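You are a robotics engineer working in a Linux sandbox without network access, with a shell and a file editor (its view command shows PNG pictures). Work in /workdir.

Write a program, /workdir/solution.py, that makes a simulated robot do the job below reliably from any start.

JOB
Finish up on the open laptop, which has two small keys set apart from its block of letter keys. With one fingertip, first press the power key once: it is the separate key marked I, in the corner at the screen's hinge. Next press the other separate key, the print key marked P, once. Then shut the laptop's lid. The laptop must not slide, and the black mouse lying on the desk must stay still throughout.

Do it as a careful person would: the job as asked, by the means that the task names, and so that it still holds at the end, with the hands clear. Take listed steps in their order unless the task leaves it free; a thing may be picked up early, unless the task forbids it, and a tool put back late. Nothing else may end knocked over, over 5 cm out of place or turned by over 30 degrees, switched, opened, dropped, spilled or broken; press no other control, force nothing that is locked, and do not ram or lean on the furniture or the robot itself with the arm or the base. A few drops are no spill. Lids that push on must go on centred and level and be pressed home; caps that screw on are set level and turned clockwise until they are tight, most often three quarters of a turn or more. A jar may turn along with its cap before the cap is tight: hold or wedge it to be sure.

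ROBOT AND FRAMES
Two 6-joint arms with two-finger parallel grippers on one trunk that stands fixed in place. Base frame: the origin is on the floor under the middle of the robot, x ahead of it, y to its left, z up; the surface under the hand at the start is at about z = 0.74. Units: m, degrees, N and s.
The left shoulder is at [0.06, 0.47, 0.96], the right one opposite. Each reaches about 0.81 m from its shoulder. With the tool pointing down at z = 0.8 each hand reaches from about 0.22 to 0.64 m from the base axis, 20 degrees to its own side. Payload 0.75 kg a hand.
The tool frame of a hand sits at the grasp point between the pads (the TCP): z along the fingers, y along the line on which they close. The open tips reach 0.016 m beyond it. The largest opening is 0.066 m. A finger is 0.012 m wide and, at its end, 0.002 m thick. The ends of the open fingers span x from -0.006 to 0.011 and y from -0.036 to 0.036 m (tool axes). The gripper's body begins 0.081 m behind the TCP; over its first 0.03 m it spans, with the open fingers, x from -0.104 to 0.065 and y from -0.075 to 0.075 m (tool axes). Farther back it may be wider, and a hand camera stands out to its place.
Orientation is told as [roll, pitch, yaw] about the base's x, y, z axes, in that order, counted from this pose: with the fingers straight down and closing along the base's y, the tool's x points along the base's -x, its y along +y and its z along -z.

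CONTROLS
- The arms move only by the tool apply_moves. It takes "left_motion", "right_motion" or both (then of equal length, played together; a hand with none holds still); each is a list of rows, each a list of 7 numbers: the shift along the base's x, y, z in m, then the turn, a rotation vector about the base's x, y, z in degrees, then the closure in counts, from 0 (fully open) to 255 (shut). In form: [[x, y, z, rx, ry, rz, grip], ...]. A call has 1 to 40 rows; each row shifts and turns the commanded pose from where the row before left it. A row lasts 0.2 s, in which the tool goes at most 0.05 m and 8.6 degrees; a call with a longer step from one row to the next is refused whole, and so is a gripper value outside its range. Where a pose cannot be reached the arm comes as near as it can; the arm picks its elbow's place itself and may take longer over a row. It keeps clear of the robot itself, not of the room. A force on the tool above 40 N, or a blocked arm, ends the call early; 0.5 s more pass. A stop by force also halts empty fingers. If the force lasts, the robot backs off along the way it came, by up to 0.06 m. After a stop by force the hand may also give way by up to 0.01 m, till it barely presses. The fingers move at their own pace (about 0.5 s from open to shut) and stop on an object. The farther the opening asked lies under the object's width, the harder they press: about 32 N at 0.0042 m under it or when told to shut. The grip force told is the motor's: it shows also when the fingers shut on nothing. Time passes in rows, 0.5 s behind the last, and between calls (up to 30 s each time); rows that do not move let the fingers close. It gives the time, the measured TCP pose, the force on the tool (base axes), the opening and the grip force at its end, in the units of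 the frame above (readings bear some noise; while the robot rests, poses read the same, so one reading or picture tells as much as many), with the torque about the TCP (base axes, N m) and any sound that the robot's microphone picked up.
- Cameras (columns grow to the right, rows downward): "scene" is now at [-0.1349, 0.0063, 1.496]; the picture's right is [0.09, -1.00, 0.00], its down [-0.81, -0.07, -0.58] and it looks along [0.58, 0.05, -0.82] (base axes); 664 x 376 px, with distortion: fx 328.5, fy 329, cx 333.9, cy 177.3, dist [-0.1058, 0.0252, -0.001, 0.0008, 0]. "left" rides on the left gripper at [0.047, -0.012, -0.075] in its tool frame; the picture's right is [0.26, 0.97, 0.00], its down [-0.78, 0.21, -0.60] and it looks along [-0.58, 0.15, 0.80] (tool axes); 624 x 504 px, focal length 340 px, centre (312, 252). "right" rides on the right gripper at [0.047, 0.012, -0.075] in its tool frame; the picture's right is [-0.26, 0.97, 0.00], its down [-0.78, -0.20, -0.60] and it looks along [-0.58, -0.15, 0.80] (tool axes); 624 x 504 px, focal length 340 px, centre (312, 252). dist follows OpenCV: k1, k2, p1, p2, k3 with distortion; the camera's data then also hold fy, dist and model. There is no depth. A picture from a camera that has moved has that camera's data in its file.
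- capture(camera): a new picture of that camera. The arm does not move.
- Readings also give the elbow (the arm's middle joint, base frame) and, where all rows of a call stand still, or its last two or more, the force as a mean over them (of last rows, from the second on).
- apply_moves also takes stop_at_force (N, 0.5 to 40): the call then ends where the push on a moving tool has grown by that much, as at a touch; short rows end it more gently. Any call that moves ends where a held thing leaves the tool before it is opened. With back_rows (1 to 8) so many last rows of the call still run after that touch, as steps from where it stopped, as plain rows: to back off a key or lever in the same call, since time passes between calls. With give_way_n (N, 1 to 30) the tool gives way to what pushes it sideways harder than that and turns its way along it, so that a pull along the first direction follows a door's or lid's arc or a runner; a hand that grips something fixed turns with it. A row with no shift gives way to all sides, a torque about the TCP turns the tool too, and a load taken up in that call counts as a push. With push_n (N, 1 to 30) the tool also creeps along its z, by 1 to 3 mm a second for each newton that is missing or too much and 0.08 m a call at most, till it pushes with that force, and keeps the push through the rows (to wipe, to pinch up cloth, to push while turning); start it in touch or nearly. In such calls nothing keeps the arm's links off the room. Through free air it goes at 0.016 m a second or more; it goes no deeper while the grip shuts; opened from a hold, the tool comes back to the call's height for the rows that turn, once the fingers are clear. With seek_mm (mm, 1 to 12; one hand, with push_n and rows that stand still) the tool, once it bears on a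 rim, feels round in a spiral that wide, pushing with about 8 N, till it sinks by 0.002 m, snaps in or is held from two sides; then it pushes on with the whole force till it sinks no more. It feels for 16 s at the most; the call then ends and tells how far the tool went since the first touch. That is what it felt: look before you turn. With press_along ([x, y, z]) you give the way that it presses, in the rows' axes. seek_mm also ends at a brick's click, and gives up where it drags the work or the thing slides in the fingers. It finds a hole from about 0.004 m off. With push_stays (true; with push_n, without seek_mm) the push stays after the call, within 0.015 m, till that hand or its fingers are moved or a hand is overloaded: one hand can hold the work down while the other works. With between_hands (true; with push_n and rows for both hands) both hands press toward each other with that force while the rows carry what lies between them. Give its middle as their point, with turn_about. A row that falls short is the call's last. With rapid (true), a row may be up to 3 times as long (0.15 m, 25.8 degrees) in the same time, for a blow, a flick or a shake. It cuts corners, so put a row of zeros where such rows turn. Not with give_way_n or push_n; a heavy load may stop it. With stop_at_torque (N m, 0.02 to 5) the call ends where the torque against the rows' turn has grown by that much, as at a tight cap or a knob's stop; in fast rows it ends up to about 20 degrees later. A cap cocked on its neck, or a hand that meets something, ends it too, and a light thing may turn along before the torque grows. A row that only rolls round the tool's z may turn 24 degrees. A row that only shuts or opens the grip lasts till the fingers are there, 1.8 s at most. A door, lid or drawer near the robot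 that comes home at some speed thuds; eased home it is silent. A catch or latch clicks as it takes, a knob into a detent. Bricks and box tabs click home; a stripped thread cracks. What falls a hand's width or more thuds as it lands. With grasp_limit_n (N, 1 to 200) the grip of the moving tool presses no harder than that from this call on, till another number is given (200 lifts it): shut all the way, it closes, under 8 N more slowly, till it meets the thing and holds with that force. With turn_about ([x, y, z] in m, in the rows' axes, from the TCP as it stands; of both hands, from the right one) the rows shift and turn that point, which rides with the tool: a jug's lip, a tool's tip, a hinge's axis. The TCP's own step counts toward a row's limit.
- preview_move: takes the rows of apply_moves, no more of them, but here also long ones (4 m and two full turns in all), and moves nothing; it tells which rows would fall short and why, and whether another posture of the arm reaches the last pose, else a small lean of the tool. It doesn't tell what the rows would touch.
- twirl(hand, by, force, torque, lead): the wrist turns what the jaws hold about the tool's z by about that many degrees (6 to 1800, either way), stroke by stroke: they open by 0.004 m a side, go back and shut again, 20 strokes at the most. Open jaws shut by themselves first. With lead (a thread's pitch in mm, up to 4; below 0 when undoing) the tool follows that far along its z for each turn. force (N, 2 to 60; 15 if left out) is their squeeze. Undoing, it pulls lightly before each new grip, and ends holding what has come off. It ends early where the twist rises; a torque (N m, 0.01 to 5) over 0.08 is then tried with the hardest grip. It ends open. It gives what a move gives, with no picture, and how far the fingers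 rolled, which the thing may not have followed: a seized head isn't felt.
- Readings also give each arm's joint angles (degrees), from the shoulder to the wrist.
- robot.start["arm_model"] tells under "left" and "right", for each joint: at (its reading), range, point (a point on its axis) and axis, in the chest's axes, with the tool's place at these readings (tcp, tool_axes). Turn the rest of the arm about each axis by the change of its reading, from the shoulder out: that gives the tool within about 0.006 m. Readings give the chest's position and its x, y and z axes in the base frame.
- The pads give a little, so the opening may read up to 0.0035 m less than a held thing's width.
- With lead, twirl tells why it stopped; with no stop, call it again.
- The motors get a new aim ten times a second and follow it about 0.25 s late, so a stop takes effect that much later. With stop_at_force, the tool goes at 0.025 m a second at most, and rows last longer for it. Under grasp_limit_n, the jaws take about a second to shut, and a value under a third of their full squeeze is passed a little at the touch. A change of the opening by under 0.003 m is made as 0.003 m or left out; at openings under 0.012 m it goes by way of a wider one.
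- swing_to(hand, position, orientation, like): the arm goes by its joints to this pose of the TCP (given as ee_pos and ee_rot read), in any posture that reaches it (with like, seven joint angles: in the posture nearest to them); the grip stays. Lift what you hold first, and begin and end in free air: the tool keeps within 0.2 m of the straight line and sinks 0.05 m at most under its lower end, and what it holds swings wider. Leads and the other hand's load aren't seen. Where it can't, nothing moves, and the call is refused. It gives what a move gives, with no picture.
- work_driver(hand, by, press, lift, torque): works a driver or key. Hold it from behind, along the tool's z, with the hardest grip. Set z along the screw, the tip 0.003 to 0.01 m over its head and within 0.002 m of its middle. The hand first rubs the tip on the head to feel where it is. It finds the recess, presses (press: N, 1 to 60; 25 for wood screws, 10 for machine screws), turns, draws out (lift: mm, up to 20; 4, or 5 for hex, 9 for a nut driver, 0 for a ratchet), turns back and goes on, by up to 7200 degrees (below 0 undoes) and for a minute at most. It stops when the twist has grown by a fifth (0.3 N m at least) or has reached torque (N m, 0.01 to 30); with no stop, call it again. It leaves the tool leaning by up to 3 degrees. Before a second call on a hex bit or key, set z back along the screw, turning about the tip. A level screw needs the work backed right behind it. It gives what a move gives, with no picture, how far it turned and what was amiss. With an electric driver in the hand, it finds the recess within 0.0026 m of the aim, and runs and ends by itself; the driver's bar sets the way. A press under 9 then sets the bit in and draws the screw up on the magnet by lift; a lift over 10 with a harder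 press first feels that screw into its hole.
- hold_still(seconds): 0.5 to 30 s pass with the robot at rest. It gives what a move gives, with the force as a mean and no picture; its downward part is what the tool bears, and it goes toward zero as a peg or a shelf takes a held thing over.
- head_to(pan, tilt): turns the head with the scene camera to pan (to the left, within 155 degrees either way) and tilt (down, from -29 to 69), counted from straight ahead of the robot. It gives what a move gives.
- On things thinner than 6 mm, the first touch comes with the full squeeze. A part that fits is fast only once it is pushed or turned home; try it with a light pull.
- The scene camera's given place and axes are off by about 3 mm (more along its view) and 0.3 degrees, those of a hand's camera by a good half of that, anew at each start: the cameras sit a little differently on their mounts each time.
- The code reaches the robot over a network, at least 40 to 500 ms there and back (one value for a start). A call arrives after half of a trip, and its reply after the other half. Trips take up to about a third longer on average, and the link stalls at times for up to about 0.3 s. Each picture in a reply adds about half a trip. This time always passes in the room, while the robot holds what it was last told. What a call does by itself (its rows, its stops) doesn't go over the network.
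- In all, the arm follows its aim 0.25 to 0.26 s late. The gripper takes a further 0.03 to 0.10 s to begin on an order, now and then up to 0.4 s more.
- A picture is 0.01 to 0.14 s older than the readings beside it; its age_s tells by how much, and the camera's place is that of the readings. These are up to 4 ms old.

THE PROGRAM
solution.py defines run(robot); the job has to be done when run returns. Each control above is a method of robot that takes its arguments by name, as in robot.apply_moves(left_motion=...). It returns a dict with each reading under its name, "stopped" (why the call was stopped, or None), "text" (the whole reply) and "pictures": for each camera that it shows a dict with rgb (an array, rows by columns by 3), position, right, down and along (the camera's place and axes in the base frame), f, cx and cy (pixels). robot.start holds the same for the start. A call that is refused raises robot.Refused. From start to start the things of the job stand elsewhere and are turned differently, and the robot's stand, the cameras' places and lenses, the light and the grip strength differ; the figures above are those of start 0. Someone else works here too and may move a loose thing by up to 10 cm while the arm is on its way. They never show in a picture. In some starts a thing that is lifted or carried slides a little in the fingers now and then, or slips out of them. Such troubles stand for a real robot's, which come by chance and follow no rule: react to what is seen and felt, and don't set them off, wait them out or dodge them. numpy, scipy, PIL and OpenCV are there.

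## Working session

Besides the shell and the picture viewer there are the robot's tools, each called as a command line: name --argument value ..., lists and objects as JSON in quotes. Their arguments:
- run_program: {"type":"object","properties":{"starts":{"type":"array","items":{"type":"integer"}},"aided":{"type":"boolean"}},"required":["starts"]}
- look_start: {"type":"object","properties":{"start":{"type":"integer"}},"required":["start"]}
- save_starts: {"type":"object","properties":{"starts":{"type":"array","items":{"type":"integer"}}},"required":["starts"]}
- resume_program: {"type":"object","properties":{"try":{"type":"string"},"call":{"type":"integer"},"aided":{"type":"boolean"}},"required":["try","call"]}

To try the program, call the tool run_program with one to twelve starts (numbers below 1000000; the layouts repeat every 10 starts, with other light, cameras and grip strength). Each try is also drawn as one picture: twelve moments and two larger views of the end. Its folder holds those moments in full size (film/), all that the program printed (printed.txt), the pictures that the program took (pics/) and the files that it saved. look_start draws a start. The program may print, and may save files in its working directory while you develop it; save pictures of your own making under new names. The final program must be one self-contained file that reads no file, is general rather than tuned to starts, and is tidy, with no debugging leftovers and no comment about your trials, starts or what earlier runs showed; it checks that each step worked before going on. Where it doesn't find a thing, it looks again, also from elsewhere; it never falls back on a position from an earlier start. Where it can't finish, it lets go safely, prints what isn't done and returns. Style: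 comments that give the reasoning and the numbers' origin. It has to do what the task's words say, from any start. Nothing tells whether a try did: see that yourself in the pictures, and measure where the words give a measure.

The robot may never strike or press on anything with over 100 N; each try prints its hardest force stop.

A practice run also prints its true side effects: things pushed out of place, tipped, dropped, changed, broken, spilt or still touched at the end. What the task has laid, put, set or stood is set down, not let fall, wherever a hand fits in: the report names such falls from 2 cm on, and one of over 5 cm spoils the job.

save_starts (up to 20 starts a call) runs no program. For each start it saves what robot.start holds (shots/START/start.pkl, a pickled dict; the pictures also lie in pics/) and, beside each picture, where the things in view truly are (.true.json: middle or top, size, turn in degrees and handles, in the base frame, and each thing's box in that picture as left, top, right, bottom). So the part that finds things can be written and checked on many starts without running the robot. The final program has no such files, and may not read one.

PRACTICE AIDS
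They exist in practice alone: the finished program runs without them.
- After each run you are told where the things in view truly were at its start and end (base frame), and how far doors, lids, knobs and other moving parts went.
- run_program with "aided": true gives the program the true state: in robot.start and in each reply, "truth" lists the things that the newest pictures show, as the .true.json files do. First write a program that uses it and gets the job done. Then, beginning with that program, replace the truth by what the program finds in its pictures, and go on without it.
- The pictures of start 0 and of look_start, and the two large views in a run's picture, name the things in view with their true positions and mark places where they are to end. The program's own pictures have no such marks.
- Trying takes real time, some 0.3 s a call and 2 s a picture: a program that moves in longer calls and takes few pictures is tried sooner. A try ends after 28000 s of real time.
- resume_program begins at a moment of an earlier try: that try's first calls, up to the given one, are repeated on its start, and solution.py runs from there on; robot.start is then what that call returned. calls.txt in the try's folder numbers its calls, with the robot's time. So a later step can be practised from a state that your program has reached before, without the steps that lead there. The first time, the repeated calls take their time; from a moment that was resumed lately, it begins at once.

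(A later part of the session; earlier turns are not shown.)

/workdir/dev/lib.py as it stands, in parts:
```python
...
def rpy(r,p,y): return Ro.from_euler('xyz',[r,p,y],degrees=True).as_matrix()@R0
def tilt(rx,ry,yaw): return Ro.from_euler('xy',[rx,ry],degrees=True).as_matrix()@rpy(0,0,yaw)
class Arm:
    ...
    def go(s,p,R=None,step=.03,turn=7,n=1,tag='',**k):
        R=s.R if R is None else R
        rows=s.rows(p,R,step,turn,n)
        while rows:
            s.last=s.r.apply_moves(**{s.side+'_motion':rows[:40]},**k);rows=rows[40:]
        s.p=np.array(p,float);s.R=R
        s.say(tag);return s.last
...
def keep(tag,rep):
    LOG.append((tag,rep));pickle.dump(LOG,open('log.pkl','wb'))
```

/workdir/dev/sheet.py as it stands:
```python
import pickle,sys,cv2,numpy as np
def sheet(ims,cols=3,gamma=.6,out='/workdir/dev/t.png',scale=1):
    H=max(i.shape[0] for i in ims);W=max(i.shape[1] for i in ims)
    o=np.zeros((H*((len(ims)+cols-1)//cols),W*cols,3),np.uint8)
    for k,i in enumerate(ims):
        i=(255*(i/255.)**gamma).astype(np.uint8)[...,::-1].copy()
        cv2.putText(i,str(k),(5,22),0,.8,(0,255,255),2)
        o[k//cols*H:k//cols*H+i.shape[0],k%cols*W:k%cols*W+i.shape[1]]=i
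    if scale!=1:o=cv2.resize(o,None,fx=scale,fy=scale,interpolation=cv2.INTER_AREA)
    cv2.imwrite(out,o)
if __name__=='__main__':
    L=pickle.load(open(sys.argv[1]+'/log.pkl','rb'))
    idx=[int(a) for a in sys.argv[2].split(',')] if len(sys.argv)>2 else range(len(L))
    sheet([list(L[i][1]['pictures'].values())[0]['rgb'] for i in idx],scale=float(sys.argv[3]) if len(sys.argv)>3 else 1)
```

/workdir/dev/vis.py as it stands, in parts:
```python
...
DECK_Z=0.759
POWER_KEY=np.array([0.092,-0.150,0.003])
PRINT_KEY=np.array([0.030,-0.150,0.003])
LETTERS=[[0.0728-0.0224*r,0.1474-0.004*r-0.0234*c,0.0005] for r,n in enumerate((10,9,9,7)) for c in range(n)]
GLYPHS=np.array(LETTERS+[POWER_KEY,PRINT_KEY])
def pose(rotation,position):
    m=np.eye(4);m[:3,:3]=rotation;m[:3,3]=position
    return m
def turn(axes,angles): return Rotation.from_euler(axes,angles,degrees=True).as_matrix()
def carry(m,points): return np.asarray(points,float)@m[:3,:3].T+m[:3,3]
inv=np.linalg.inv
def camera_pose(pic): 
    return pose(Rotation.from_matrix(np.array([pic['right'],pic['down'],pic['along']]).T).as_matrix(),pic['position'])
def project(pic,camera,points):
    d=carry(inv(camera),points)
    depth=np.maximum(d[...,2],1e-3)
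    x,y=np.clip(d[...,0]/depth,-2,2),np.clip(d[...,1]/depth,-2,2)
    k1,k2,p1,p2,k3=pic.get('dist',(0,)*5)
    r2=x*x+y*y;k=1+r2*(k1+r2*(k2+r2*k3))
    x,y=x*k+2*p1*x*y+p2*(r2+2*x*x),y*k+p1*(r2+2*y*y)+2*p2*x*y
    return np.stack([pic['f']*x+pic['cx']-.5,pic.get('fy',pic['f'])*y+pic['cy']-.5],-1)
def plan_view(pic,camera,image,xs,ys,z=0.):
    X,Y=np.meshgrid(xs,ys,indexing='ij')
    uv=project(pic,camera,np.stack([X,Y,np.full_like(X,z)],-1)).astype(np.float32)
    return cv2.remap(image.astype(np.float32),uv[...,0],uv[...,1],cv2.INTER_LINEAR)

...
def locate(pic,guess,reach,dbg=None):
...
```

```bash
cd /workdir; d=$(ls -d runs/*|tail -1); echo $d; cut -c1-170 $d/printed.txt | sed 's/ w 0.0659 None \[\]//; s/rot err.*F/F/' | head -60
```

```text
runs/003_start0
 left t 2.1 cmd [0.22 0.32 1.12] err mm [ 1.2 -4.4  5.2] F [6.2, -7.6, 7.2]
 right t 4.7 cmd [ 0.28 -0.14  1.08] err mm [-0.7  0.9 -6.7] F [8.2, 14.7, 7.4]
 right t 7.2 cmd [ 0.28 -0.14  1.08] err mm [-0.2 -0.8 -3.3] F [-1.6, 0.1, -4.8]
 right t 9.6 cmd [ 0.28 -0.14  1.08] err mm [-0.5 -2.9 -0.2] F [-1.3, -3.2, -2.1]
 right t 12.4 cmd [ 0.4035 -0.0201  0.9431] err mm [-6.2 -7.8 -2. ] F [-9.8, -13.5, 0.4]
   look 34 tip [  25.6 -137.2  160.1] read tip [  25.  -138.6  161.9] rot [ 0.8  1.3 -2. ] -0.0 -0.0 []
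 right t 15.2 cmd [ 0.4499 -0.0328  0.866 ] err mm [-6.7 -3.   1.7] F [-5.8, -7.2, 3.8]
   look 21 tip [  70.4 -144.9   83.1] read tip [  71.2 -146.4   88.5] rot [ 1.1  1.6 -1.9] -0.0 -0.0 []
 right t 16.9 cmd [ 0.4665 -0.0379  0.8308] err mm [-7.4 -4.9  2.4] F [-9.6, -9.2, 3.0]
   look 14 tip [  84.9 -151.    49.1] read tip [  87.  -153.5   54. ] rot [ 1.   1.2 -1.7] -0.0 -0.0 []
 right t 18.5 cmd [ 0.4737 -0.0369  0.8097] err mm [-7.  -5.7  0.2] F [-11.8, -12.2, 4.2]
   look 7 tip [  91.  -151.5   24.6] read tip [  94.6 -153.3   30.7] rot [ 1.3  1.  -2.1] -0.0 -0.0 []
 right t 19.8 cmd [ 0.4747 -0.0354  0.803 ] err mm [-6.3 -6.3 -0.1] F [-11.7, -13.2, 4.4]
   look 6 tip [  93.6 -149.3   17. ] read tip [  96.2 -152.4   23.7] rot [ 1.2  1.6 -1.3] -0.0 -0.0 []
 right t 21.2 cmd [ 0.4731 -0.0361  0.7971] err mm [-2.8 -4.   4.2] F [2.0, 2.7, 5.7]
   look 6 tip [  95.  -147.7   15.1] read tip [  98.4 -150.6   21.9] rot [ 1.2  1.5 -1.6] -0.0 -0.0 []
 right t 22.6 cmd [ 0.4731 -0.0361  0.7951] err mm [-2.8 -4.3  4.7] F [1.9, 1.8, 5.3]
   look 7 tip [  96.  -151.1   20.7] read tip [  98.3 -150.9   20.4] rot [-0.1  1.  -2. ] -0.0 -0.0 []
 right t 24.0 cmd [ 0.4731 -0.0361  0.7931] err mm [-2.9 -4.4  4.6] F [2.5, 2.8, 4.3]
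   look 7 tip [  94.4 -148.6   12.9] read tip [  98.2 -151.    18.3] rot [ 1.3  0.3 -1.9] -0.0 -0.0 []
 right t 25.3 cmd [ 0.4731 -0.0361  0.7911] err mm [-3.  -4.6  4.8] F [2.4, 3.0, 6.9]
   look 7 tip [  95.1 -148.3   11.2] read tip [  98.1 -151.2   16.5] rot [ 1.   1.3 -1.6] -0.0 -0.0 []
 right t 26.7 cmd [ 0.4731 -0.0361  0.7891] err mm [-4.  -5.4  2.2] F [-5.3, -6.6, 4.8]
   look 7 tip [  94.3 -151.2    8.6] read tip [  97.1 -152.1   12. ] rot [ 1.2 -0.3 -1.7] -0.0 -0.0 []
 right t 28.0 cmd [ 0.4731 -0.0361  0.7871] err mm [-3.3 -4.5  4.2] F [1.4, 1.7, 5.7]
   look 7 tip [  95.  -147.8    6.5] read tip [  97.9 -151.1   11.9] rot [ 0.9  1.2 -1.5] -0.0 -0.0 []
 right t 29.4 cmd [ 0.4731 -0.0361  0.7851] err mm [-4.  -5.1  2.8] F [-0.6, -1.9, 5.7]
   look 7 tip [  94.3 -148.6    3. ] read tip [  97.1 -151.8    8.6] rot [ 1.1  1.  -1.5] -0.0 -0.0 []
 right t 30.8 cmd [ 0.4731 -0.0361  0.7831] err mm [-3.5 -4.8  2.4] F [-0.5, -1.2, 5.2]
   look 7 tip [  95.3 -148.2    1.1] read tip [  97.7 -151.5    6.2] rot [ 0.9  1.3 -1.3] -0.0 -0.0 []
 right t 32.2 cmd [ 0.4731 -0.0361  0.7811] err mm [-3.4 -4.6  3. ] F [0.9, 0.5, 6.0]
   look 7 tip [  95.1 -147.9   -0.3] read tip [  97.7 -151.2    4.7] rot [ 0.7  1.6 -1.3] 0.0001 -0.0 []
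 right t 33.6 cmd [ 0.4731 -0.0361  0.7791] err mm [-3.5 -4.8  4.2] F [-1.1, -0.5, 6.7]
   look 6 tip [  96.1 -147.7   -0.3] read tip [  97.7 -151.4    4. ] rot [ 0.5  1.7 -1. ] 0.0008 -0.0 []
 right t 34.9 cmd [ 0.4731 -0.0361  0.7771] err mm [-3.2 -4.7  4.5] F [-6.5, -7.1, 6.9]
   look 6 tip [  97.  -147.5   -1.1] read tip [  98.  -151.4    2.3] rot [ 0.2  1.7 -0.9] 0.0024 -0.0 ['heard: click']
 right t 36.3 cmd [ 0.4731 -0.0361  0.7751] err mm [-3.4 -4.5  5.8] F [-7.2, -7.9, 7.0]
   look 6 tip [  97.3 -147.1   -1.9] read tip [  97.9 -151.1    1.6] rot [-0.1  2.3 -0.8] 0.003 -0.0 []
 right t 38.3 cmd [ 0.4731 -0.0361  0.8451] err mm [ -8.3 -10.1 -25.5] F [-0.7, -0.4, -8.6]
   look 10 tip [  89.6 -155.5   35.2] read tip [  92.2 -157.4   41. ] rot [ 1.1  1.6 -1.8] -0.0 -0.0 ['heard: click, click']
 right t 40.4 cmd [ 0.4085 -0.0305  0.8579] err mm [ -3.   -7.  -18.6] F [11.9, 15.7, -4.6]
   look 22 tip [  30.7 -147.8   60.1] read tip [  33.1 -148.7   60.8] rot [ 0.5  0.9 -1.8] -0.0 -0.0 []
 right t 42.2 cmd [ 0.4078 -0.0327  0.8258] err mm [-3.  -4.2  4.2] F [3.6, 3.5, 4.1]
   look 22 tip [  29.5 -147.7   54.1] read tip [  32.9 -147.4   50.6] rot [-0.2  1.1 -1.9] -0.0 -0.0 []
 right t 44.0 cmd [ 0.4084 -0.035   0.7897] err mm [-3.4 -2.8  5.6] F [0.8, 2.6, 5.8]
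   look 13 tip [  29.  -149.1   18.5] read tip [  33.2 -148.3   16. ] rot [-0.2  0.9 -1.9] None -0.0 []
 right t 45.4 cmd [ 0.4093 -0.036   0.7822] err mm [-4.3 -2.4  4. ] F [0.7, 2.5, 6.9]
   look 9 tip [  29.  -148.7    6.6] read tip [  33.2 -148.9    6.8] rot [ 0.5  0.6 -1.8] None -0.0 []
 right t 46.8 cmd [ 0.4093 -0.036   0.7802] err mm [-4.6 -2.6  3.9] F [0.7, 0.8, 5.7]
   look 9 tip [  28.4 -149.2    4.4] read tip [  32.9 -149.1    4.7] rot [ 0.6  0.5 -1.9] None -0.0 []
 right t 48.1 cmd [ 0.4093 -0.036   0.7782] err mm [-4.7 -2.7  4.7] F [-2.8, -1.2, 6.8]
   look 9 tip [  27.7 -149.8    5.4] read tip [  32.8 -149.2    3.6] rot [-0.   0.7 -2.1] None 0.0012 []
 right t 49.5 cmd [ 0.4093 -0.036   0.7762] err mm [-4.5 -2.7  5.5] F [-5.8, -5.5, 6.8] w 0.0657 None []
   look 9 tip [  28.5 -149.5    2.9] read tip [  32.9 -149.2    2.3] rot [ 0.3  0.7 -1.9] None 0.0024 ['heard: click']
 right t 50.9 cmd [ 0.4093 -0.036   0.7742] err mm [-4.2 -2.7  6.5] F [-2.6, -3.2, 9.3]
   look 9 tip [  28.4 -149.6    1.7] read tip [  33.2 -149.2    1.3] rot [ 0.3  0.6 -1.9] None 0.003 []
 right t 52.2 cmd [ 0.4093 -0.036   0.7722] err mm [-4.  -2.6  8.3] F [-5.9, -5.1, 11.8]
   look 9 tip [  28.2 -149.5    1.4] read tip [  33.4 -149.1    1.1] rot [ 0.3  0.6 -2. ] None 0.003 []
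 right t 53.7 cmd [ 0.4093 -0.036   0.7702] err mm [-3.4 -2.5 10.7] F [-3.7, -4.5, 12.5]
   look 9 tip [  28.7 -149.6    1.9] read tip [  34.1 -148.9    1.4] rot [ 0.3  0.6 -1.9] None 0.003 []
```

```bash
cd /workdir; cat > dev/tr.py <<'E'
import pickle,sys
L=pickle.load(open(sys.argv[1]+'/log.pkl','rb'))
last=None
for i,(tag,r) in enumerate(L):
    T={t['name']:t for t in r['truth']}
    s=[T.get('laptop lid',{}).get('now')]+[(T.get(n,{}).get('centre'),T.get(n,{}).get('yaw')) for n in('laptop','desk mat','mouse')]
    if s!=last: print(i,tag,r.get('reading',{}).get('time'),s)
    last=s
E
python3 dev/tr.py runs/003_start0; python3 dev/sheet.py runs/003_start0 5,7,9,20,25,30 .8; cat runs/003_start0/calls.txt | sed -n '40,46p' | cut -c1-200
```

```text
0 turn 0.0 [100.2, ([0.38, 0.08, 0.751], -90.0), ([0.38, 0.0, 0.741], -90.0), ([0.397, -0.207, 0.76], 130.0)]
17 look 32.2 [100.3, ([0.38, 0.08, 0.751], -90.0), ([0.38, 0.0, 0.741], -90.0), ([0.397, -0.207, 0.76], 130.0)]
18 look 33.6 [100.3, ([0.38, 0.08, 0.75], -90.0), ([0.38, 0.0, 0.741], -90.0), ([0.397, -0.207, 0.76], 130.0)]
19 look 34.9 [100.5, ([0.38, 0.08, 0.751], -90.0), ([0.38, 0.0, 0.741], -90.0), ([0.397, -0.207, 0.76], 130.0)]
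21 look 38.3 [100.6, ([0.38, 0.08, 0.751], -90.0), ([0.38, 0.0, 0.741], -90.0), ([0.397, -0.207, 0.76], 130.0)]
26 look 46.8 [100.6, ([0.38, 0.08, 0.75], -90.0), ([0.38, 0.0, 0.741], -90.0), ([0.397, -0.207, 0.76], 130.0)]
28 look 49.5 [100.6, ([0.38, 0.08, 0.751], -90.0), ([0.38, 0.0, 0.741], -90.0), ([0.397, -0.207, 0.76], 130.0)]
29 look 50.9 [100.6, ([0.38, 0.08, 0.75], -90.0), ([0.38, 0.0, 0.741], -90.0), ([0.398, -0.207, 0.759], 130.0)]
31 look 53.7 [100.7, ([0.381, 0.081, 0.75], -90.0), ([0.381, 0.0, 0.741], -90.0), ([0.398, -0.207, 0.76], 130.0)]
32 look 55.1 [100.7, ([0.381, 0.081, 0.75], -90.0), ([0.381, 0.001, 0.741], -90.0), ([0.399, -0.207, 0.759], 130.0)]
35 look 59.4 [100.7, ([0.382, 0.082, 0.75], -89.0), ([0.382, 0.001, 0.741], -90.0), ([0.4, -0.206, 0.76], 130.0)]
36 look 60.8 [100.8, ([0.382, 0.082, 0.75], -89.0), ([0.382, 0.001, 0.741], -89.0), ([0.401, -0.206, 0.76], 131.0)]
37 look 62.8 [100.9, ([0.382, 0.082, 0.751], -89.0), ([0.382, 0.001, 0.741], -89.0), ([0.4, -0.206, 0.76], 131.0)]
40 35.1 s capture
41 36.3 s apply_moves
42 36.5 s capture
43 38.3 s apply_moves
44 38.5 s capture
45 40.4 s apply_moves
46 40.7 s capture
```

View /workdir/dev/t.png

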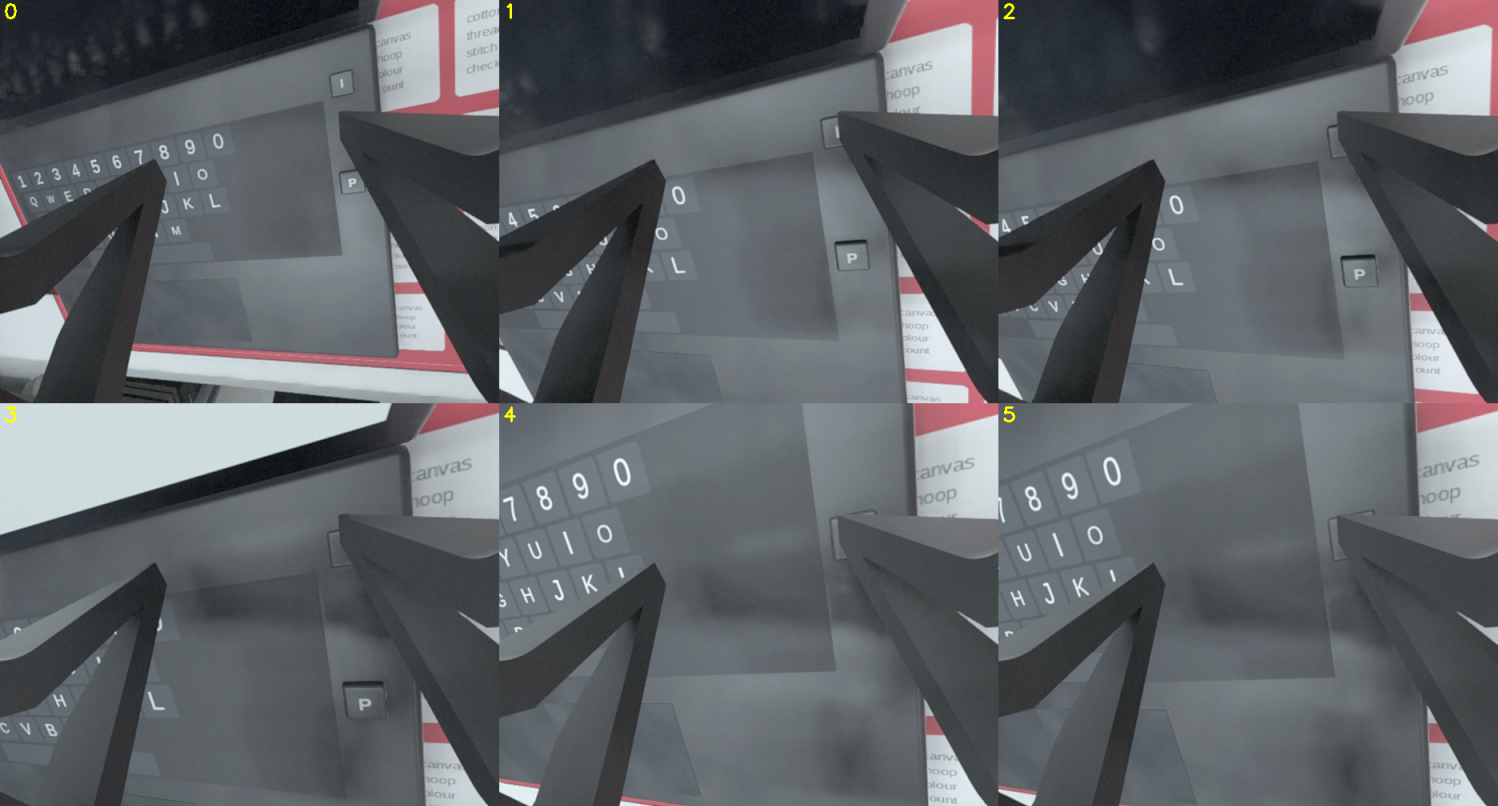

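View /workdir/runs/003_start0/film.png

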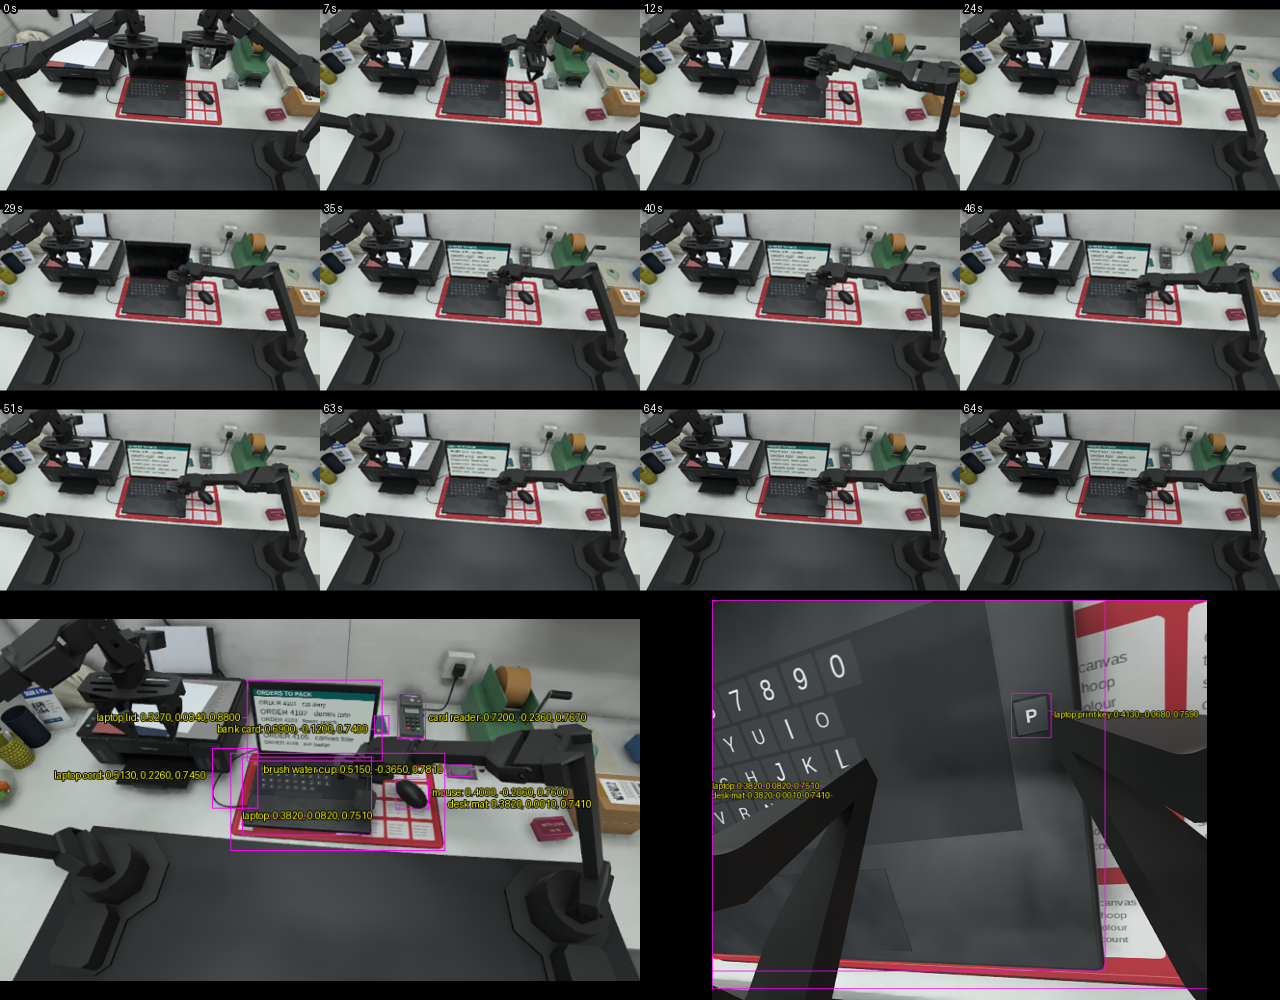

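```bash
cd /workdir; cp solution.py dev/exp3.py; cat dev/lib.py dev/vis.py > solution.py; cat >> solution.py <<'E'
def run(robot):
    R=Arm(robot,'right')
    print(robot.start.keys())
    for i in range(16):
        r=robot.apply_moves(right_motion=[[0,0,.002,0,0,0,0]])
        c=robot.capture(camera='right')
        T={t['name']:t.get('now') for t in c['truth']}
        print(i,r['right_ee_pos'],r['right_wrist_force'],r['right_joint angles'],T.get('laptop power key'),T.get('laptop lid'),r.get('heard'),c.get('heard'),c['pictures']['right']['rgb'][20:60,20:100].mean().round())
E
```

```text
(no output)
```

resume_program --try "003_start0" --call 41 --aided true

```text
start 0: the program ran to its end; ended at 57 s after 32 calls; force stops 0; side effects: none; picture: runs/004_start0/film.png
truly, at the start (base frame, m): laptop power key middle [0.472, -0.07, 0.759], slid to -0.0 (shut 0.0, open 0.003); laptop print key middle [0.41, -0.07, 0.759], slid to -0.0 (shut 0.0, open 0.003); laptop lid middle [0.524, 0.08, 0.88], turned to 100.2 degrees (shut 0.0, open 105.0); mouse middle [0.397, -0.207, 0.76], turned 130.0 degrees; laptop middle [0.38, 0.08, 0.751], turned -90.0 degrees; desk mat middle [0.38, 0.0, 0.741], turned -90.0 degrees; laptop cord middle [0.513, 0.225, 0.745]
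truly, at the end (base frame, m): laptop power key middle [0.472, -0.07, 0.759], slid to -0.0 (shut 0.0, open 0.003); laptop print key middle [0.41, -0.07, 0.759], slid to -0.0 (shut 0.0, open 0.003); laptop lid middle [0.525, 0.08, 0.88], turned to 100.7 degrees (shut 0.0, open 105.0); mouse middle [0.397, -0.207, 0.76], turned 130.0 degrees; desk mat middle [0.38, 0.0, 0.742], turned -90.0 degrees; laptop middle [0.38, 0.08, 0.751], turned -90.0 degrees; bank card middle [0.69, -0.12, 0.74], turned 8.0 degrees; laptop cord middle [0.513, 0.225, 0.745]; brush water cup middle [0.515, -0.365, 0.781], turned 0.0 degrees; card reader middle [0.72, -0.236, 0.767], turned -90.0 degrees; card reader cord middle [0.78, -0.336, 0.786]
truly, parts that move: laptop power key slides from 0 (shut) to 3 (open) mm: -0 at the start, -0 to 3 on the way, -0 at the end; laptop print key slides from 0 (shut) to 3 (open) mm: -0 at the start, -0 to -0 on the way, -0 at the end; laptop lid turns from 0 (shut) to 105 (open) degrees: 100.2 at the start, 100.2 to 100.7 on the way, 100.7 at the end; card reader cancel key slides from 0 (shut) to 3 (open) mm: -0 at the start, -0 to -0 on the way, -0 at the end; card reader zero key slides from 0 (shut) to 3 (open) mm: -0 at the start, -0 to -0 on the way, -0 at the end; card reader seven key slides from 0 (shut) to 3 (open) mm: -0 at the start, -0 to -0 on the way, -0 at the end; card reader enter key slides from 0 (shut) to 3 (open) mm: -0 at the start, -0 to -0 on the way, -0 at the end; card reader eight key slides from 0 (shut) to 3 (open) mm: -0 at the start, -0 to -0 on the way, -0 at the end
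dict_keys(['stopped', 'text', 'time', 'left_ee_pos', 'left_ee_rot', 'left_wrist_force', 'left_moment', 'left_gripper_width', 'left_finger_force', 'left_joint angles', 'left_elbow', 'right_ee_pos', 'right_ee_rot', 'right_wrist_force', 'right_moment', 'right_gripper_width', 'right_finger_force', 'right_joint angles', 'right_elbow', "right joints allow a turn about the tool's z of", 'chest position', 'chest axes', 'head pan, tilt', 'truth', 'pictures', 'arm_model'])
0 [0.47, -0.0403, 0.7812] [-8.1, -11.0, 7.0] [49.2, 47.6, 0.0, 73.3, -14.2, 38.0, -123.7] 0.003 100.5 None None 198.0
1 [0.4699, -0.0404, 0.7811] [-8.5, -10.8, 4.8] [49.2, 47.6, 0.0, 73.2, -14.1, 38.1, -123.8] 0.003 100.6 None None 205.0
2 [0.4699, -0.0404, 0.7811] [-0.3, -2.0, 2.4] [49.2, 47.7, 0.0, 73.2, -14.1, 38.1, -123.8] 0.003 100.6 None None 209.0
3 [0.4696, -0.0406, 0.781] [-3.9, -4.7, 2.1] [49.2, 47.7, 0.0, 73.2, -14.1, 38.2, -123.9] 0.003 100.6 None None 202.0
4 [0.4696, -0.0406, 0.7811] [5.1, 4.0, 0.1] [49.3, 47.6, 0.0, 73.2, -14.1, 38.3, -124.0] 0.003 100.6 None None 226.0
5 [0.4692, -0.041, 0.7807] [5.9, 5.7, -1.2] [49.3, 47.6, 0.0, 73.2, -14.1, 38.4, -124.0] 0.003 100.6 None None 228.0
6 [0.4685, -0.0416, 0.7807] [-1.0, -0.5, -2.1] [49.3, 47.6, 0.0, 73.2, -13.9, 38.7, -124.3] 0.003 100.6 None None 210.0
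7 [0.4677, -0.0423, 0.7809] [-3.5, -2.8, -2.5] [49.3, 47.6, 0.0, 73.1, -13.8, 39.1, -124.4] 0.003 100.6 None None 204.0
8 [0.4676, -0.0424, 0.7812] [2.8, 4.8, -4.8] [49.3, 47.6, 0.0, 73.1, -13.8, 39.2, -124.4] 0.0026 100.6 None None 217.0
9 [0.4675, -0.0427, 0.7809] [0.8, 1.0, -3.6] [49.3, 47.6, 0.0, 73.1, -13.7, 39.5, -124.4] 0.0024 100.7 None None 220.0
10 [0.467, -0.0431, 0.781] [5.2, 6.9, -5.7] [49.3, 47.5, 0.0, 73.0, -13.6, 39.7, -124.4] 0.0023 100.7 None None 196.0
11 [0.4671, -0.0433, 0.7822] [11.3, 12.7, -7.3] [49.3, 47.4, 0.0, 73.0, -13.6, 39.9, -124.5] 0.0015 100.7 None None 204.0
12 [0.4662, -0.0444, 0.782] [2.7, 2.7, -7.1] [49.3, 47.4, 0.0, 73.0, -13.5, 40.3, -124.6] 0.0015 100.7 None None 15.0
13 [0.4654, -0.045, 0.7821] [1.8, 2.4, -7.0] [49.3, 47.3, 0.0, 73.0, -13.3, 40.6, -124.7] 0.0009 100.7 None None 14.0
14 [0.4654, -0.0451, 0.7835] [3.7, 3.2, -6.9] [49.3, 47.2, 0.0, 73.0, -13.2, 40.9, -124.8] -0.0 100.7 None None 13.0
15 [0.4652, -0.0451, 0.7839] [6.2, 6.5, -8.8] [49.3, 47.1, 0.0, 72.9, -13.1, 41.0, -124.8] -0.0 100.7 None None 15.0
```

```bash
cd /workdir; cat > dev/ba.py <<'E'
import pickle,time,sys
from vis import *
import vis
np.set_printoptions(precision=4,suppress=True,linewidth=170)
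lap=pose(np.eye(3),[.38,.08,.759])
views=[]
L2=pickle.load(open('runs/002_start0/log.pkl','rb'));L3=pickle.load(open('runs/003_start0/log.pkl','rb'))
pics=[list(L2[i][1]['pictures'].values())[0] for i in(3,5,6,7)]+[L3[i][1]['pictures']['right'] for i in(0,1,2,3,4,5,6,7,8,21,22,23,24,25,37)]
import json
laps=[lap]*len(pics)
for s in range(10):
    d=pickle.load(open(f'shots/{s}/start.pkl','rb'))
    c=[t for t in json.load(open(f'shots/{s}/pics/000_scene.true.json'))['things'] if t['name']=='laptop'][0]['centre']
    for h in('left','right'): pics.append(d['pictures'][h]);laps.append(pose(np.eye(3),[c[0],c[1],.759]))
for pic,lp in zip(pics,laps):
    g=inv(lp)@camera_pose(pic)
    b=locate(pic,g,.06)
    if b is None: continue
    b=locate(pic,b[1],.008)
    if b is None or len(b[2])<8 or b[2][-1]<35: continue
    views.append((pic,b[1],b[2],b[3],g))
print(len(views))
def model(v):
    G=np.array([[v[0]-v[1]*r,v[2]-v[3]*r-.0234*c,v[4]] for r,n in enumerate((10,9,9,7)) for c in range(n)]+[[.092,-.15,.003],[v[5],-.15,.003]])
    return G
def res(x,flat=True):
    G=model(x[:6]);out=[]
    for k,(pic,c,ok,px,g) in enumerate(views):
        v=x[6+6*k:12+6*k]
        cam=pose(Rotation.from_rotvec(v[:3]).as_matrix()@c[:3,:3],c[:3,3]+v[3:])
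        out.append((project(pic,cam,G[ok])-px)*(carry(inv(cam),G[ok])[:,2:]/340*1e3))
    return np.concatenate(out).ravel() if flat else out
x0=np.r_[.0728,.0224,.1474,.004,.0005,.03,np.zeros(6*len(views))]
s=least_squares(res,x0,loss='soft_l1',f_scale=.3,x_scale='jac')
print((s.x[:6]*1e3).round(2),np.abs(s.fun).mean())
out=res(s.x,False);acc={}
for (pic,c,ok,px,g),o,k in zip(views,out,range(99)):
    v=s.x[6+6*k:12+6*k];cam=pose(Rotation.from_rotvec(v[:3]).as_matrix()@c[:3,:3],c[:3,3]+v[3:])
    G=model(s.x[:6])
    rays=np.c_[(px+.5-[312,252])/340,np.ones(len(px))]@cam[:3,:3].T
    hit=cam[:3,3]+rays*((G[ok,2]-cam[2,3])/rays[:,2])[:,None]
    for i,e in zip(ok,(hit-G[ok])*1e3): acc.setdefault(i,[]).append(e[:2])
    print(k,len(ok),((cam[:3,3]-g[:3,3])*1e3).round(1),Rotation.from_matrix(cam[:3,:3]@g[:3,:3].T).as_rotvec(degrees=True).round(1),end=' | ' if k%2==0 else '\n')
names='1234567890QWERTYUIOASDFGHJKLZXCVBNMip'
print()
print(' '.join(f"{names[i]}{np.median(acc[i],0).round(1).tolist()}" for i in sorted(acc)))
E
python3 dev/ba.py
```

```text
24
[ 73.26  22.02 148.61   4.51  -1.07  30.31] 0.19433113609455915
0 34 [-3.9 -0.3 -4. ] [ 0.9 -0.9 -2.1] | 1 22 [-2.7 -0.1 -3.9] [ 0.9 -0.6 -1.9]
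2 8 [-2.7  0.7 -3.8] [ 0.7 -0.6 -1.9] | 3 28 [ 5.2 -2.5 -1.2] [ 1.5 -1.7  0.1]
4 29 [ 0.1  0.7 -6.8] [ 0.3 -1.  -2.5] | 5 33 [ 0.1  3.8 -5.5] [-0.  -0.8 -2.4]
6 35 [-3.9  2.9 -6.8] [ 0.1 -1.  -2.4] | 7 27 [-4.7  1.7 -4. ] [-0.1 -0.8 -2.4]
8 34 [-4.8 -0.1 -4.3] [ 0.9 -0.6 -2. ] | 9 21 [-3.   0.2 -4.9] [ 0.9 -0.2 -2. ]
10 14 [-3.4  1.  -4.2] [ 0.7 -0.3 -1.9] | 11 10 [-3.6  0.1 -4.4] [ 0.8 -0.2 -2.1]
12 22 [-3.1  0.3 -2.2] [ 0.5 -0.1 -1.9] | 13 12 [ 1.  21.6  6.2] [-1.1  1.2 -1.2]
14 28 [ 0.4  1.9 -5.9] [ 0.1 -0.9 -2.6] | 15 24 [  2.5   1.7 -10.5] [-1.7 -0.9 -2.6]
16 35 [-0.8 -8.7 -6.8] [ 2.2 -4.   1.8] | 17 16 [ 1.8 -1.5 -1.1] [ 1.3  1.7 -1. ]
18 17 [ 3.4 -5.   0.3] [-1.2  0.5  3. ] | 19 34 [-5.8 -1.5 -6.8] [-1.2 -0.8  0.5]
20 16 [ 4.9 -6.7  1.2] [-0.1  1.1  4.8] | 21 10 [-5.8 -9.  -2.9] [2.7 1.  5.4]
22 26 [-0.9 -2.5 -4.2] [ 0.1 -0.7  3. ] | 23 27 [-4.9  1.6 -3.2] [ 0.9 -1.1  0.7]

1[-0.6, -0.3] 2[-0.4, -0.1] 3[-0.0, -0.0] 4[-0.1, 0.0] 5[-0.1, 0.0] 6[0.0, 0.1] 7[0.1, -0.1] 8[0.0, 0.1] 9[-0.0, -0.1] 0[-0.0, -0.0] Q[0.2, -0.0] W[-0.2, -0.0] E[0.1, 0.4] R[0.3, -0.0] T[0.4, 0.2] Y[0.1, 0.1] U[-0.2, -0.2] I[-0.0, 0.1] O[-0.1, 0.1] A[0.3, -0.0] S[0.1, 0.1] D[0.1, -0.3] F[0.4, 0.1] G[-0.0, 0.3] H[0.2, -0.3] J[0.1, -0.0] K[0.2, 0.4] L[-0.3, -0.0] Z[-0.0, 0.2] X[-0.2, 0.2] C[-0.0, -0.1] V[-0.2, -0.0] B[-0.1, -0.1] N[-0.1, -0.0] M[0.1, -0.0] i[-0.1, -0.0] p[0.0, -0.0]
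```

save_starts --starts '[20,21,22,23,24,25,26,27,28,29,30,31,32,33,34,35,36,37,38,39]'

```text
shots/20: start.pkl, pics/000_scene.true.json, pics/000_right.true.json, pics/000_left.true.json
shots/21: start.pkl, pics/000_scene.true.json, pics/000_right.true.json, pics/000_left.true.json
shots/22: start.pkl, pics/000_scene.true.json, pics/000_right.true.json, pics/000_left.true.json
shots/23: start.pkl, pics/000_scene.true.json, pics/000_right.true.json, pics/000_left.true.json
shots/24: start.pkl, pics/000_scene.true.json, pics/000_right.true.json, pics/000_left.true.json
shots/25: start.pkl, pics/000_scene.true.json, pics/000_right.true.json, pics/000_left.true.json
shots/26: start.pkl, pics/000_scene.true.json, pics/000_right.true.json, pics/000_left.true.json
shots/27: start.pkl, pics/000_scene.true.json, pics/000_right.true.json, pics/000_left.true.json
shots/28: start.pkl, pics/000_scene.true.json, pics/000_right.true.json, pics/000_left.true.json
shots/29: start.pkl, pics/000_scene.true.json, pics/000_right.true.json, pics/000_left.true.json
shots/30: start.pkl, pics/000_scene.true.json, pics/000_right.true.json, pics/000_left.true.json
shots/31: start.pkl, pics/000_scene.true.json, pics/000_right.true.json, pics/000_left.true.json
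shots/32: start.pkl, pics/000_scene.true.json, pics/000_right.true.json, pics/000_left.true.json
shots/33: start.pkl, pics/000_scene.true.json, pics/000_right.true.json, pics/000_left.true.json
shots/34: start.pkl, pics/000_scene.true.json, pics/000_right.true.json, pics/000_left.true.json
shots/35: start.pkl, pics/000_scene.true.json, pics/000_right.true.json, pics/000_left.true.json
shots/36: start.pkl, pics/000_scene.true.json, pics/000_right.true.json, pics/000_left.true.json
shots/37: start.pkl, pics/000_scene.true.json, pics/000_right.true.json, pics/000_left.true.json
shots/38: start.pkl, pics/000_scene.true.json, pics/000_right.true.json, pics/000_left.true.json
shots/39: start.pkl, pics/000_scene.true.json, pics/000_right.true.json, pics/000_left.true.json
```

```bash
cd /workdir; python3 - <<'E'
s=open('dev/vis.py').read()
s=s.replace("PRINT_KEY=np.array([0.030,-0.150,0.003])","PRINT_KEY=np.array([0.0303,-0.150,0.003])")
s=s.replace("[0.0728-0.0224*r,0.1474-0.004*r-0.0234*c,0.0005]","[0.0733-0.022*r,0.1486-0.0045*r-0.0234*c,-0.001]")
s+='''
HALF_DEPTH,HALF_WIDTH=.122,.172
def search_desk(pic,around,span,yaws,cell):
    camera=camera_pose(pic)
    bright=np.log(pic['rgb'].max(2).astype(np.float32)+20)
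    glints=np.log(pic['rgb'].mean(2).astype(np.float32)+20)
    xs=np.arange(-HALF_DEPTH-.03,HALF_DEPTH-.005,cell);ys=np.arange(-HALF_WIDTH-.02,HALF_WIDTH+.02,cell)
    X,Y=np.meshgrid(xs,ys,indexing='ij')
    slab=np.clip(np.maximum(-HALF_DEPTH-.007-X,abs(Y)-HALF_WIDTH)/cell+.5,0,1).astype(np.float32)
    dots=sum(np.exp(-((X-x)**2+(Y-y)**2)/(2*.004**2)) for x,y,_ in GLYPHS).astype(np.float32)
    def fine(im): return cv2.GaussianBlur(im,(0,0),.002/cell)-cv2.GaussianBlur(im,(0,0),.009/cell)
    r0,r1=np.searchsorted(xs,[-.01,.09]);c0,c1=np.searchsorted(ys,[-.16,.16])
    dots=fine(dots)[r0:r1,c0:c1]
    n=int(span/cell);best=None
    wide_x=xs[0]+cell*np.arange(-n,len(xs)+n);wide_y=ys[0]+cell*np.arange(-n,len(ys)+n)
    for yaw in yaws:
        frame=pose(turn('z',yaw),around)
        a=plan_view(pic,inv(frame)@camera,bright,wide_x,wide_y)
        b=fine(plan_view(pic,inv(frame)@camera,glints,wide_x,wide_y))
        outline=cv2.matchTemplate(a,slab,cv2.TM_CCOEFF_NORMED)
        letters=cv2.matchTemplate(b[r0:r1+2*n,c0:c1+2*n],dots,cv2.TM_CCOEFF_NORMED)
        r,c=np.unravel_index(np.argmax(outline+letters),outline.shape)
        if best is None or outline[r,c]+letters[r,c]>best[0]+best[1]:
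            best=(outline[r,c],letters[r,c],frame@pose(np.eye(3),[(r-n)*cell,(c-n)*cell,0]),yaw)
    return best
def find_laptop(pic):
    _,_,frame,yaw=search_desk(pic,[.42,0,DECK_Z],.35,range(-45,46,3),.004)
    return search_desk(pic,frame[:3,3],.012,yaw+np.arange(-2.5,2.6,.5),.001)
'''
open('dev/vis.py','w').write(s)
E
cat > dev/t2.py <<'E'
import pickle,time,json
from vis import *
rng=np.random.default_rng(0);E=[]
for s in range(40):
    d=pickle.load(open(f'shots/{s}/start.pkl','rb'))
    c=np.array([t for t in json.load(open(f'shots/{s}/pics/000_scene.true.json'))['things'] if t['name']=='laptop'][0]['centre'])
    pic=dict(d['pictures']['scene']);a=rng.uniform(-35,35) if s%2 else 0
    M=pose(np.eye(3),c)@pose(turn('z',a),[0,0,0])@pose(np.eye(3),-c)
    pic['position']=carry(M,pic['position'])
    for k in('right','down','along'): pic[k]=M[:3,:3]@pic[k]
    t=time.time();o,l,f,y=find_laptop(pic)
    E.append([o,l,*((f[:2,3]-c[:2])*1e3),y-a,time.time()-t])
np.set_printoptions(precision=2,suppress=True)
E=np.array(E);print(E.min(0),E.mean(0),E.std(0),E.max(0),sep='\n')
E
python3 dev/t2.py
```

```text
[  0.82   0.85 -10.82  -7.09  -0.56   1.11]
[ 0.86  0.89 -0.46 -0.35  0.24  1.21]
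[0.02 0.01 4.21 3.66 0.26 0.06]
[0.9  0.92 8.01 7.87 0.57 1.34]
```

```bash
cd /workdir; cat > dev/exp5.py <<'E'
TIP=np.array([0,.034,.016])
def run(robot):
    R=Arm(robot,'right');L=Arm(robot,'left');R.say=L.say=lambda *a:None
    lap=find_laptop(robot.start['pictures']['scene'])[2]
    L.go([.22,.32,1.12])
    Rp=tilt(12,-22,180)
    def cap(tag):
        r=robot.capture(camera='right');r['reading']={k:v for k,v in R.last.items() if k not in('pictures','truth')};keep(tag,r);return r
    cap('turn')
    for a in (45,90,135):
        R.go([.28,-.2,1.08],rpy(0,0,a));cap('turn')
    st={'fix':np.eye(4)}
    def look(reach,say=True):
        r=cap('look');pic=r['pictures']['right'];read=camera_pose(pic)
        tool=pose(R.pose()[1],R.pose()[0]);mount=inv(tool)@read
        g=st['fix']@inv(lap)@read
        b=locate(pic,g,reach)
        if b is not None and reach>.01: b=locate(pic,b[1],.008)
        if b is not None and len(b[2])>=12:
            st['fix']=b[1]@inv(inv(lap)@read)
        g=st['fix']@inv(lap)@read
        tip=carry(g@inv(mount),TIP)
        T={t['name']:t for t in r['truth']}
        st['info']=f"lid {T.get('laptop lid',{}).get('now')} lap {T['laptop']['centre']} scr {pic['rgb'][5:25,5:60].mean():.0f}"
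        if say: print('   look',None if b is None else len(b[2]),'tip',(tip*1e3).round(1),None if b is None else (carry(b[1]@inv(mount),TIP)*1e3).round(1))
        return tip
    R.go(carry(lap,POWER_KEY+[-.06,.02,.16])-Rp@TIP,Rp);tip=look(.06)
    key=POWER_KEY
    R.go(R.p+key+[-.02,0,.08]-tip,step=.015);tip=look(.01)
    for n,hold,over,up in((2,1,.005,.10),(2,1,.008,.10),(1,1,.005,.10),(2,0,.008,.10),(3,1,.005,.06),(2,2,.003,.14)):
        for off in ([0,0,.04],[0,0,.02],[0,0,.010]):
            R.go(R.p+key+off-tip,step=.015);tip=look(.01,off[2]<.015)
        d=key+[0,0,-.003-over]-tip
        rows=[[*(d/n),0,0,0,0]]*n+[[0]*7]*hold+[[0,0,up,0,0,0,0]]+[[0]*7]
        R.last=robot.apply_moves(right_motion=[[float(v) for v in r] for r in rows],rapid=True);R.p=R.p+d+[0,0,up]
        tip=look(.01,False)
        print(n,hold,over,up,[l for l in R.last['text'].split('\n') if 'heard' in l],R.last['stopped'],st['info'],(tip*1e3).round())
        R.go(R.p+key+[-.005,0,.07]-tip,step=.015);tip=look(.01,False)
    print([k for k in R.last if 'joint' not in k and '_' not in k])
E
cat dev/lib.py dev/vis.py dev/exp5.py > solution.py
```

```text
(no output)
```

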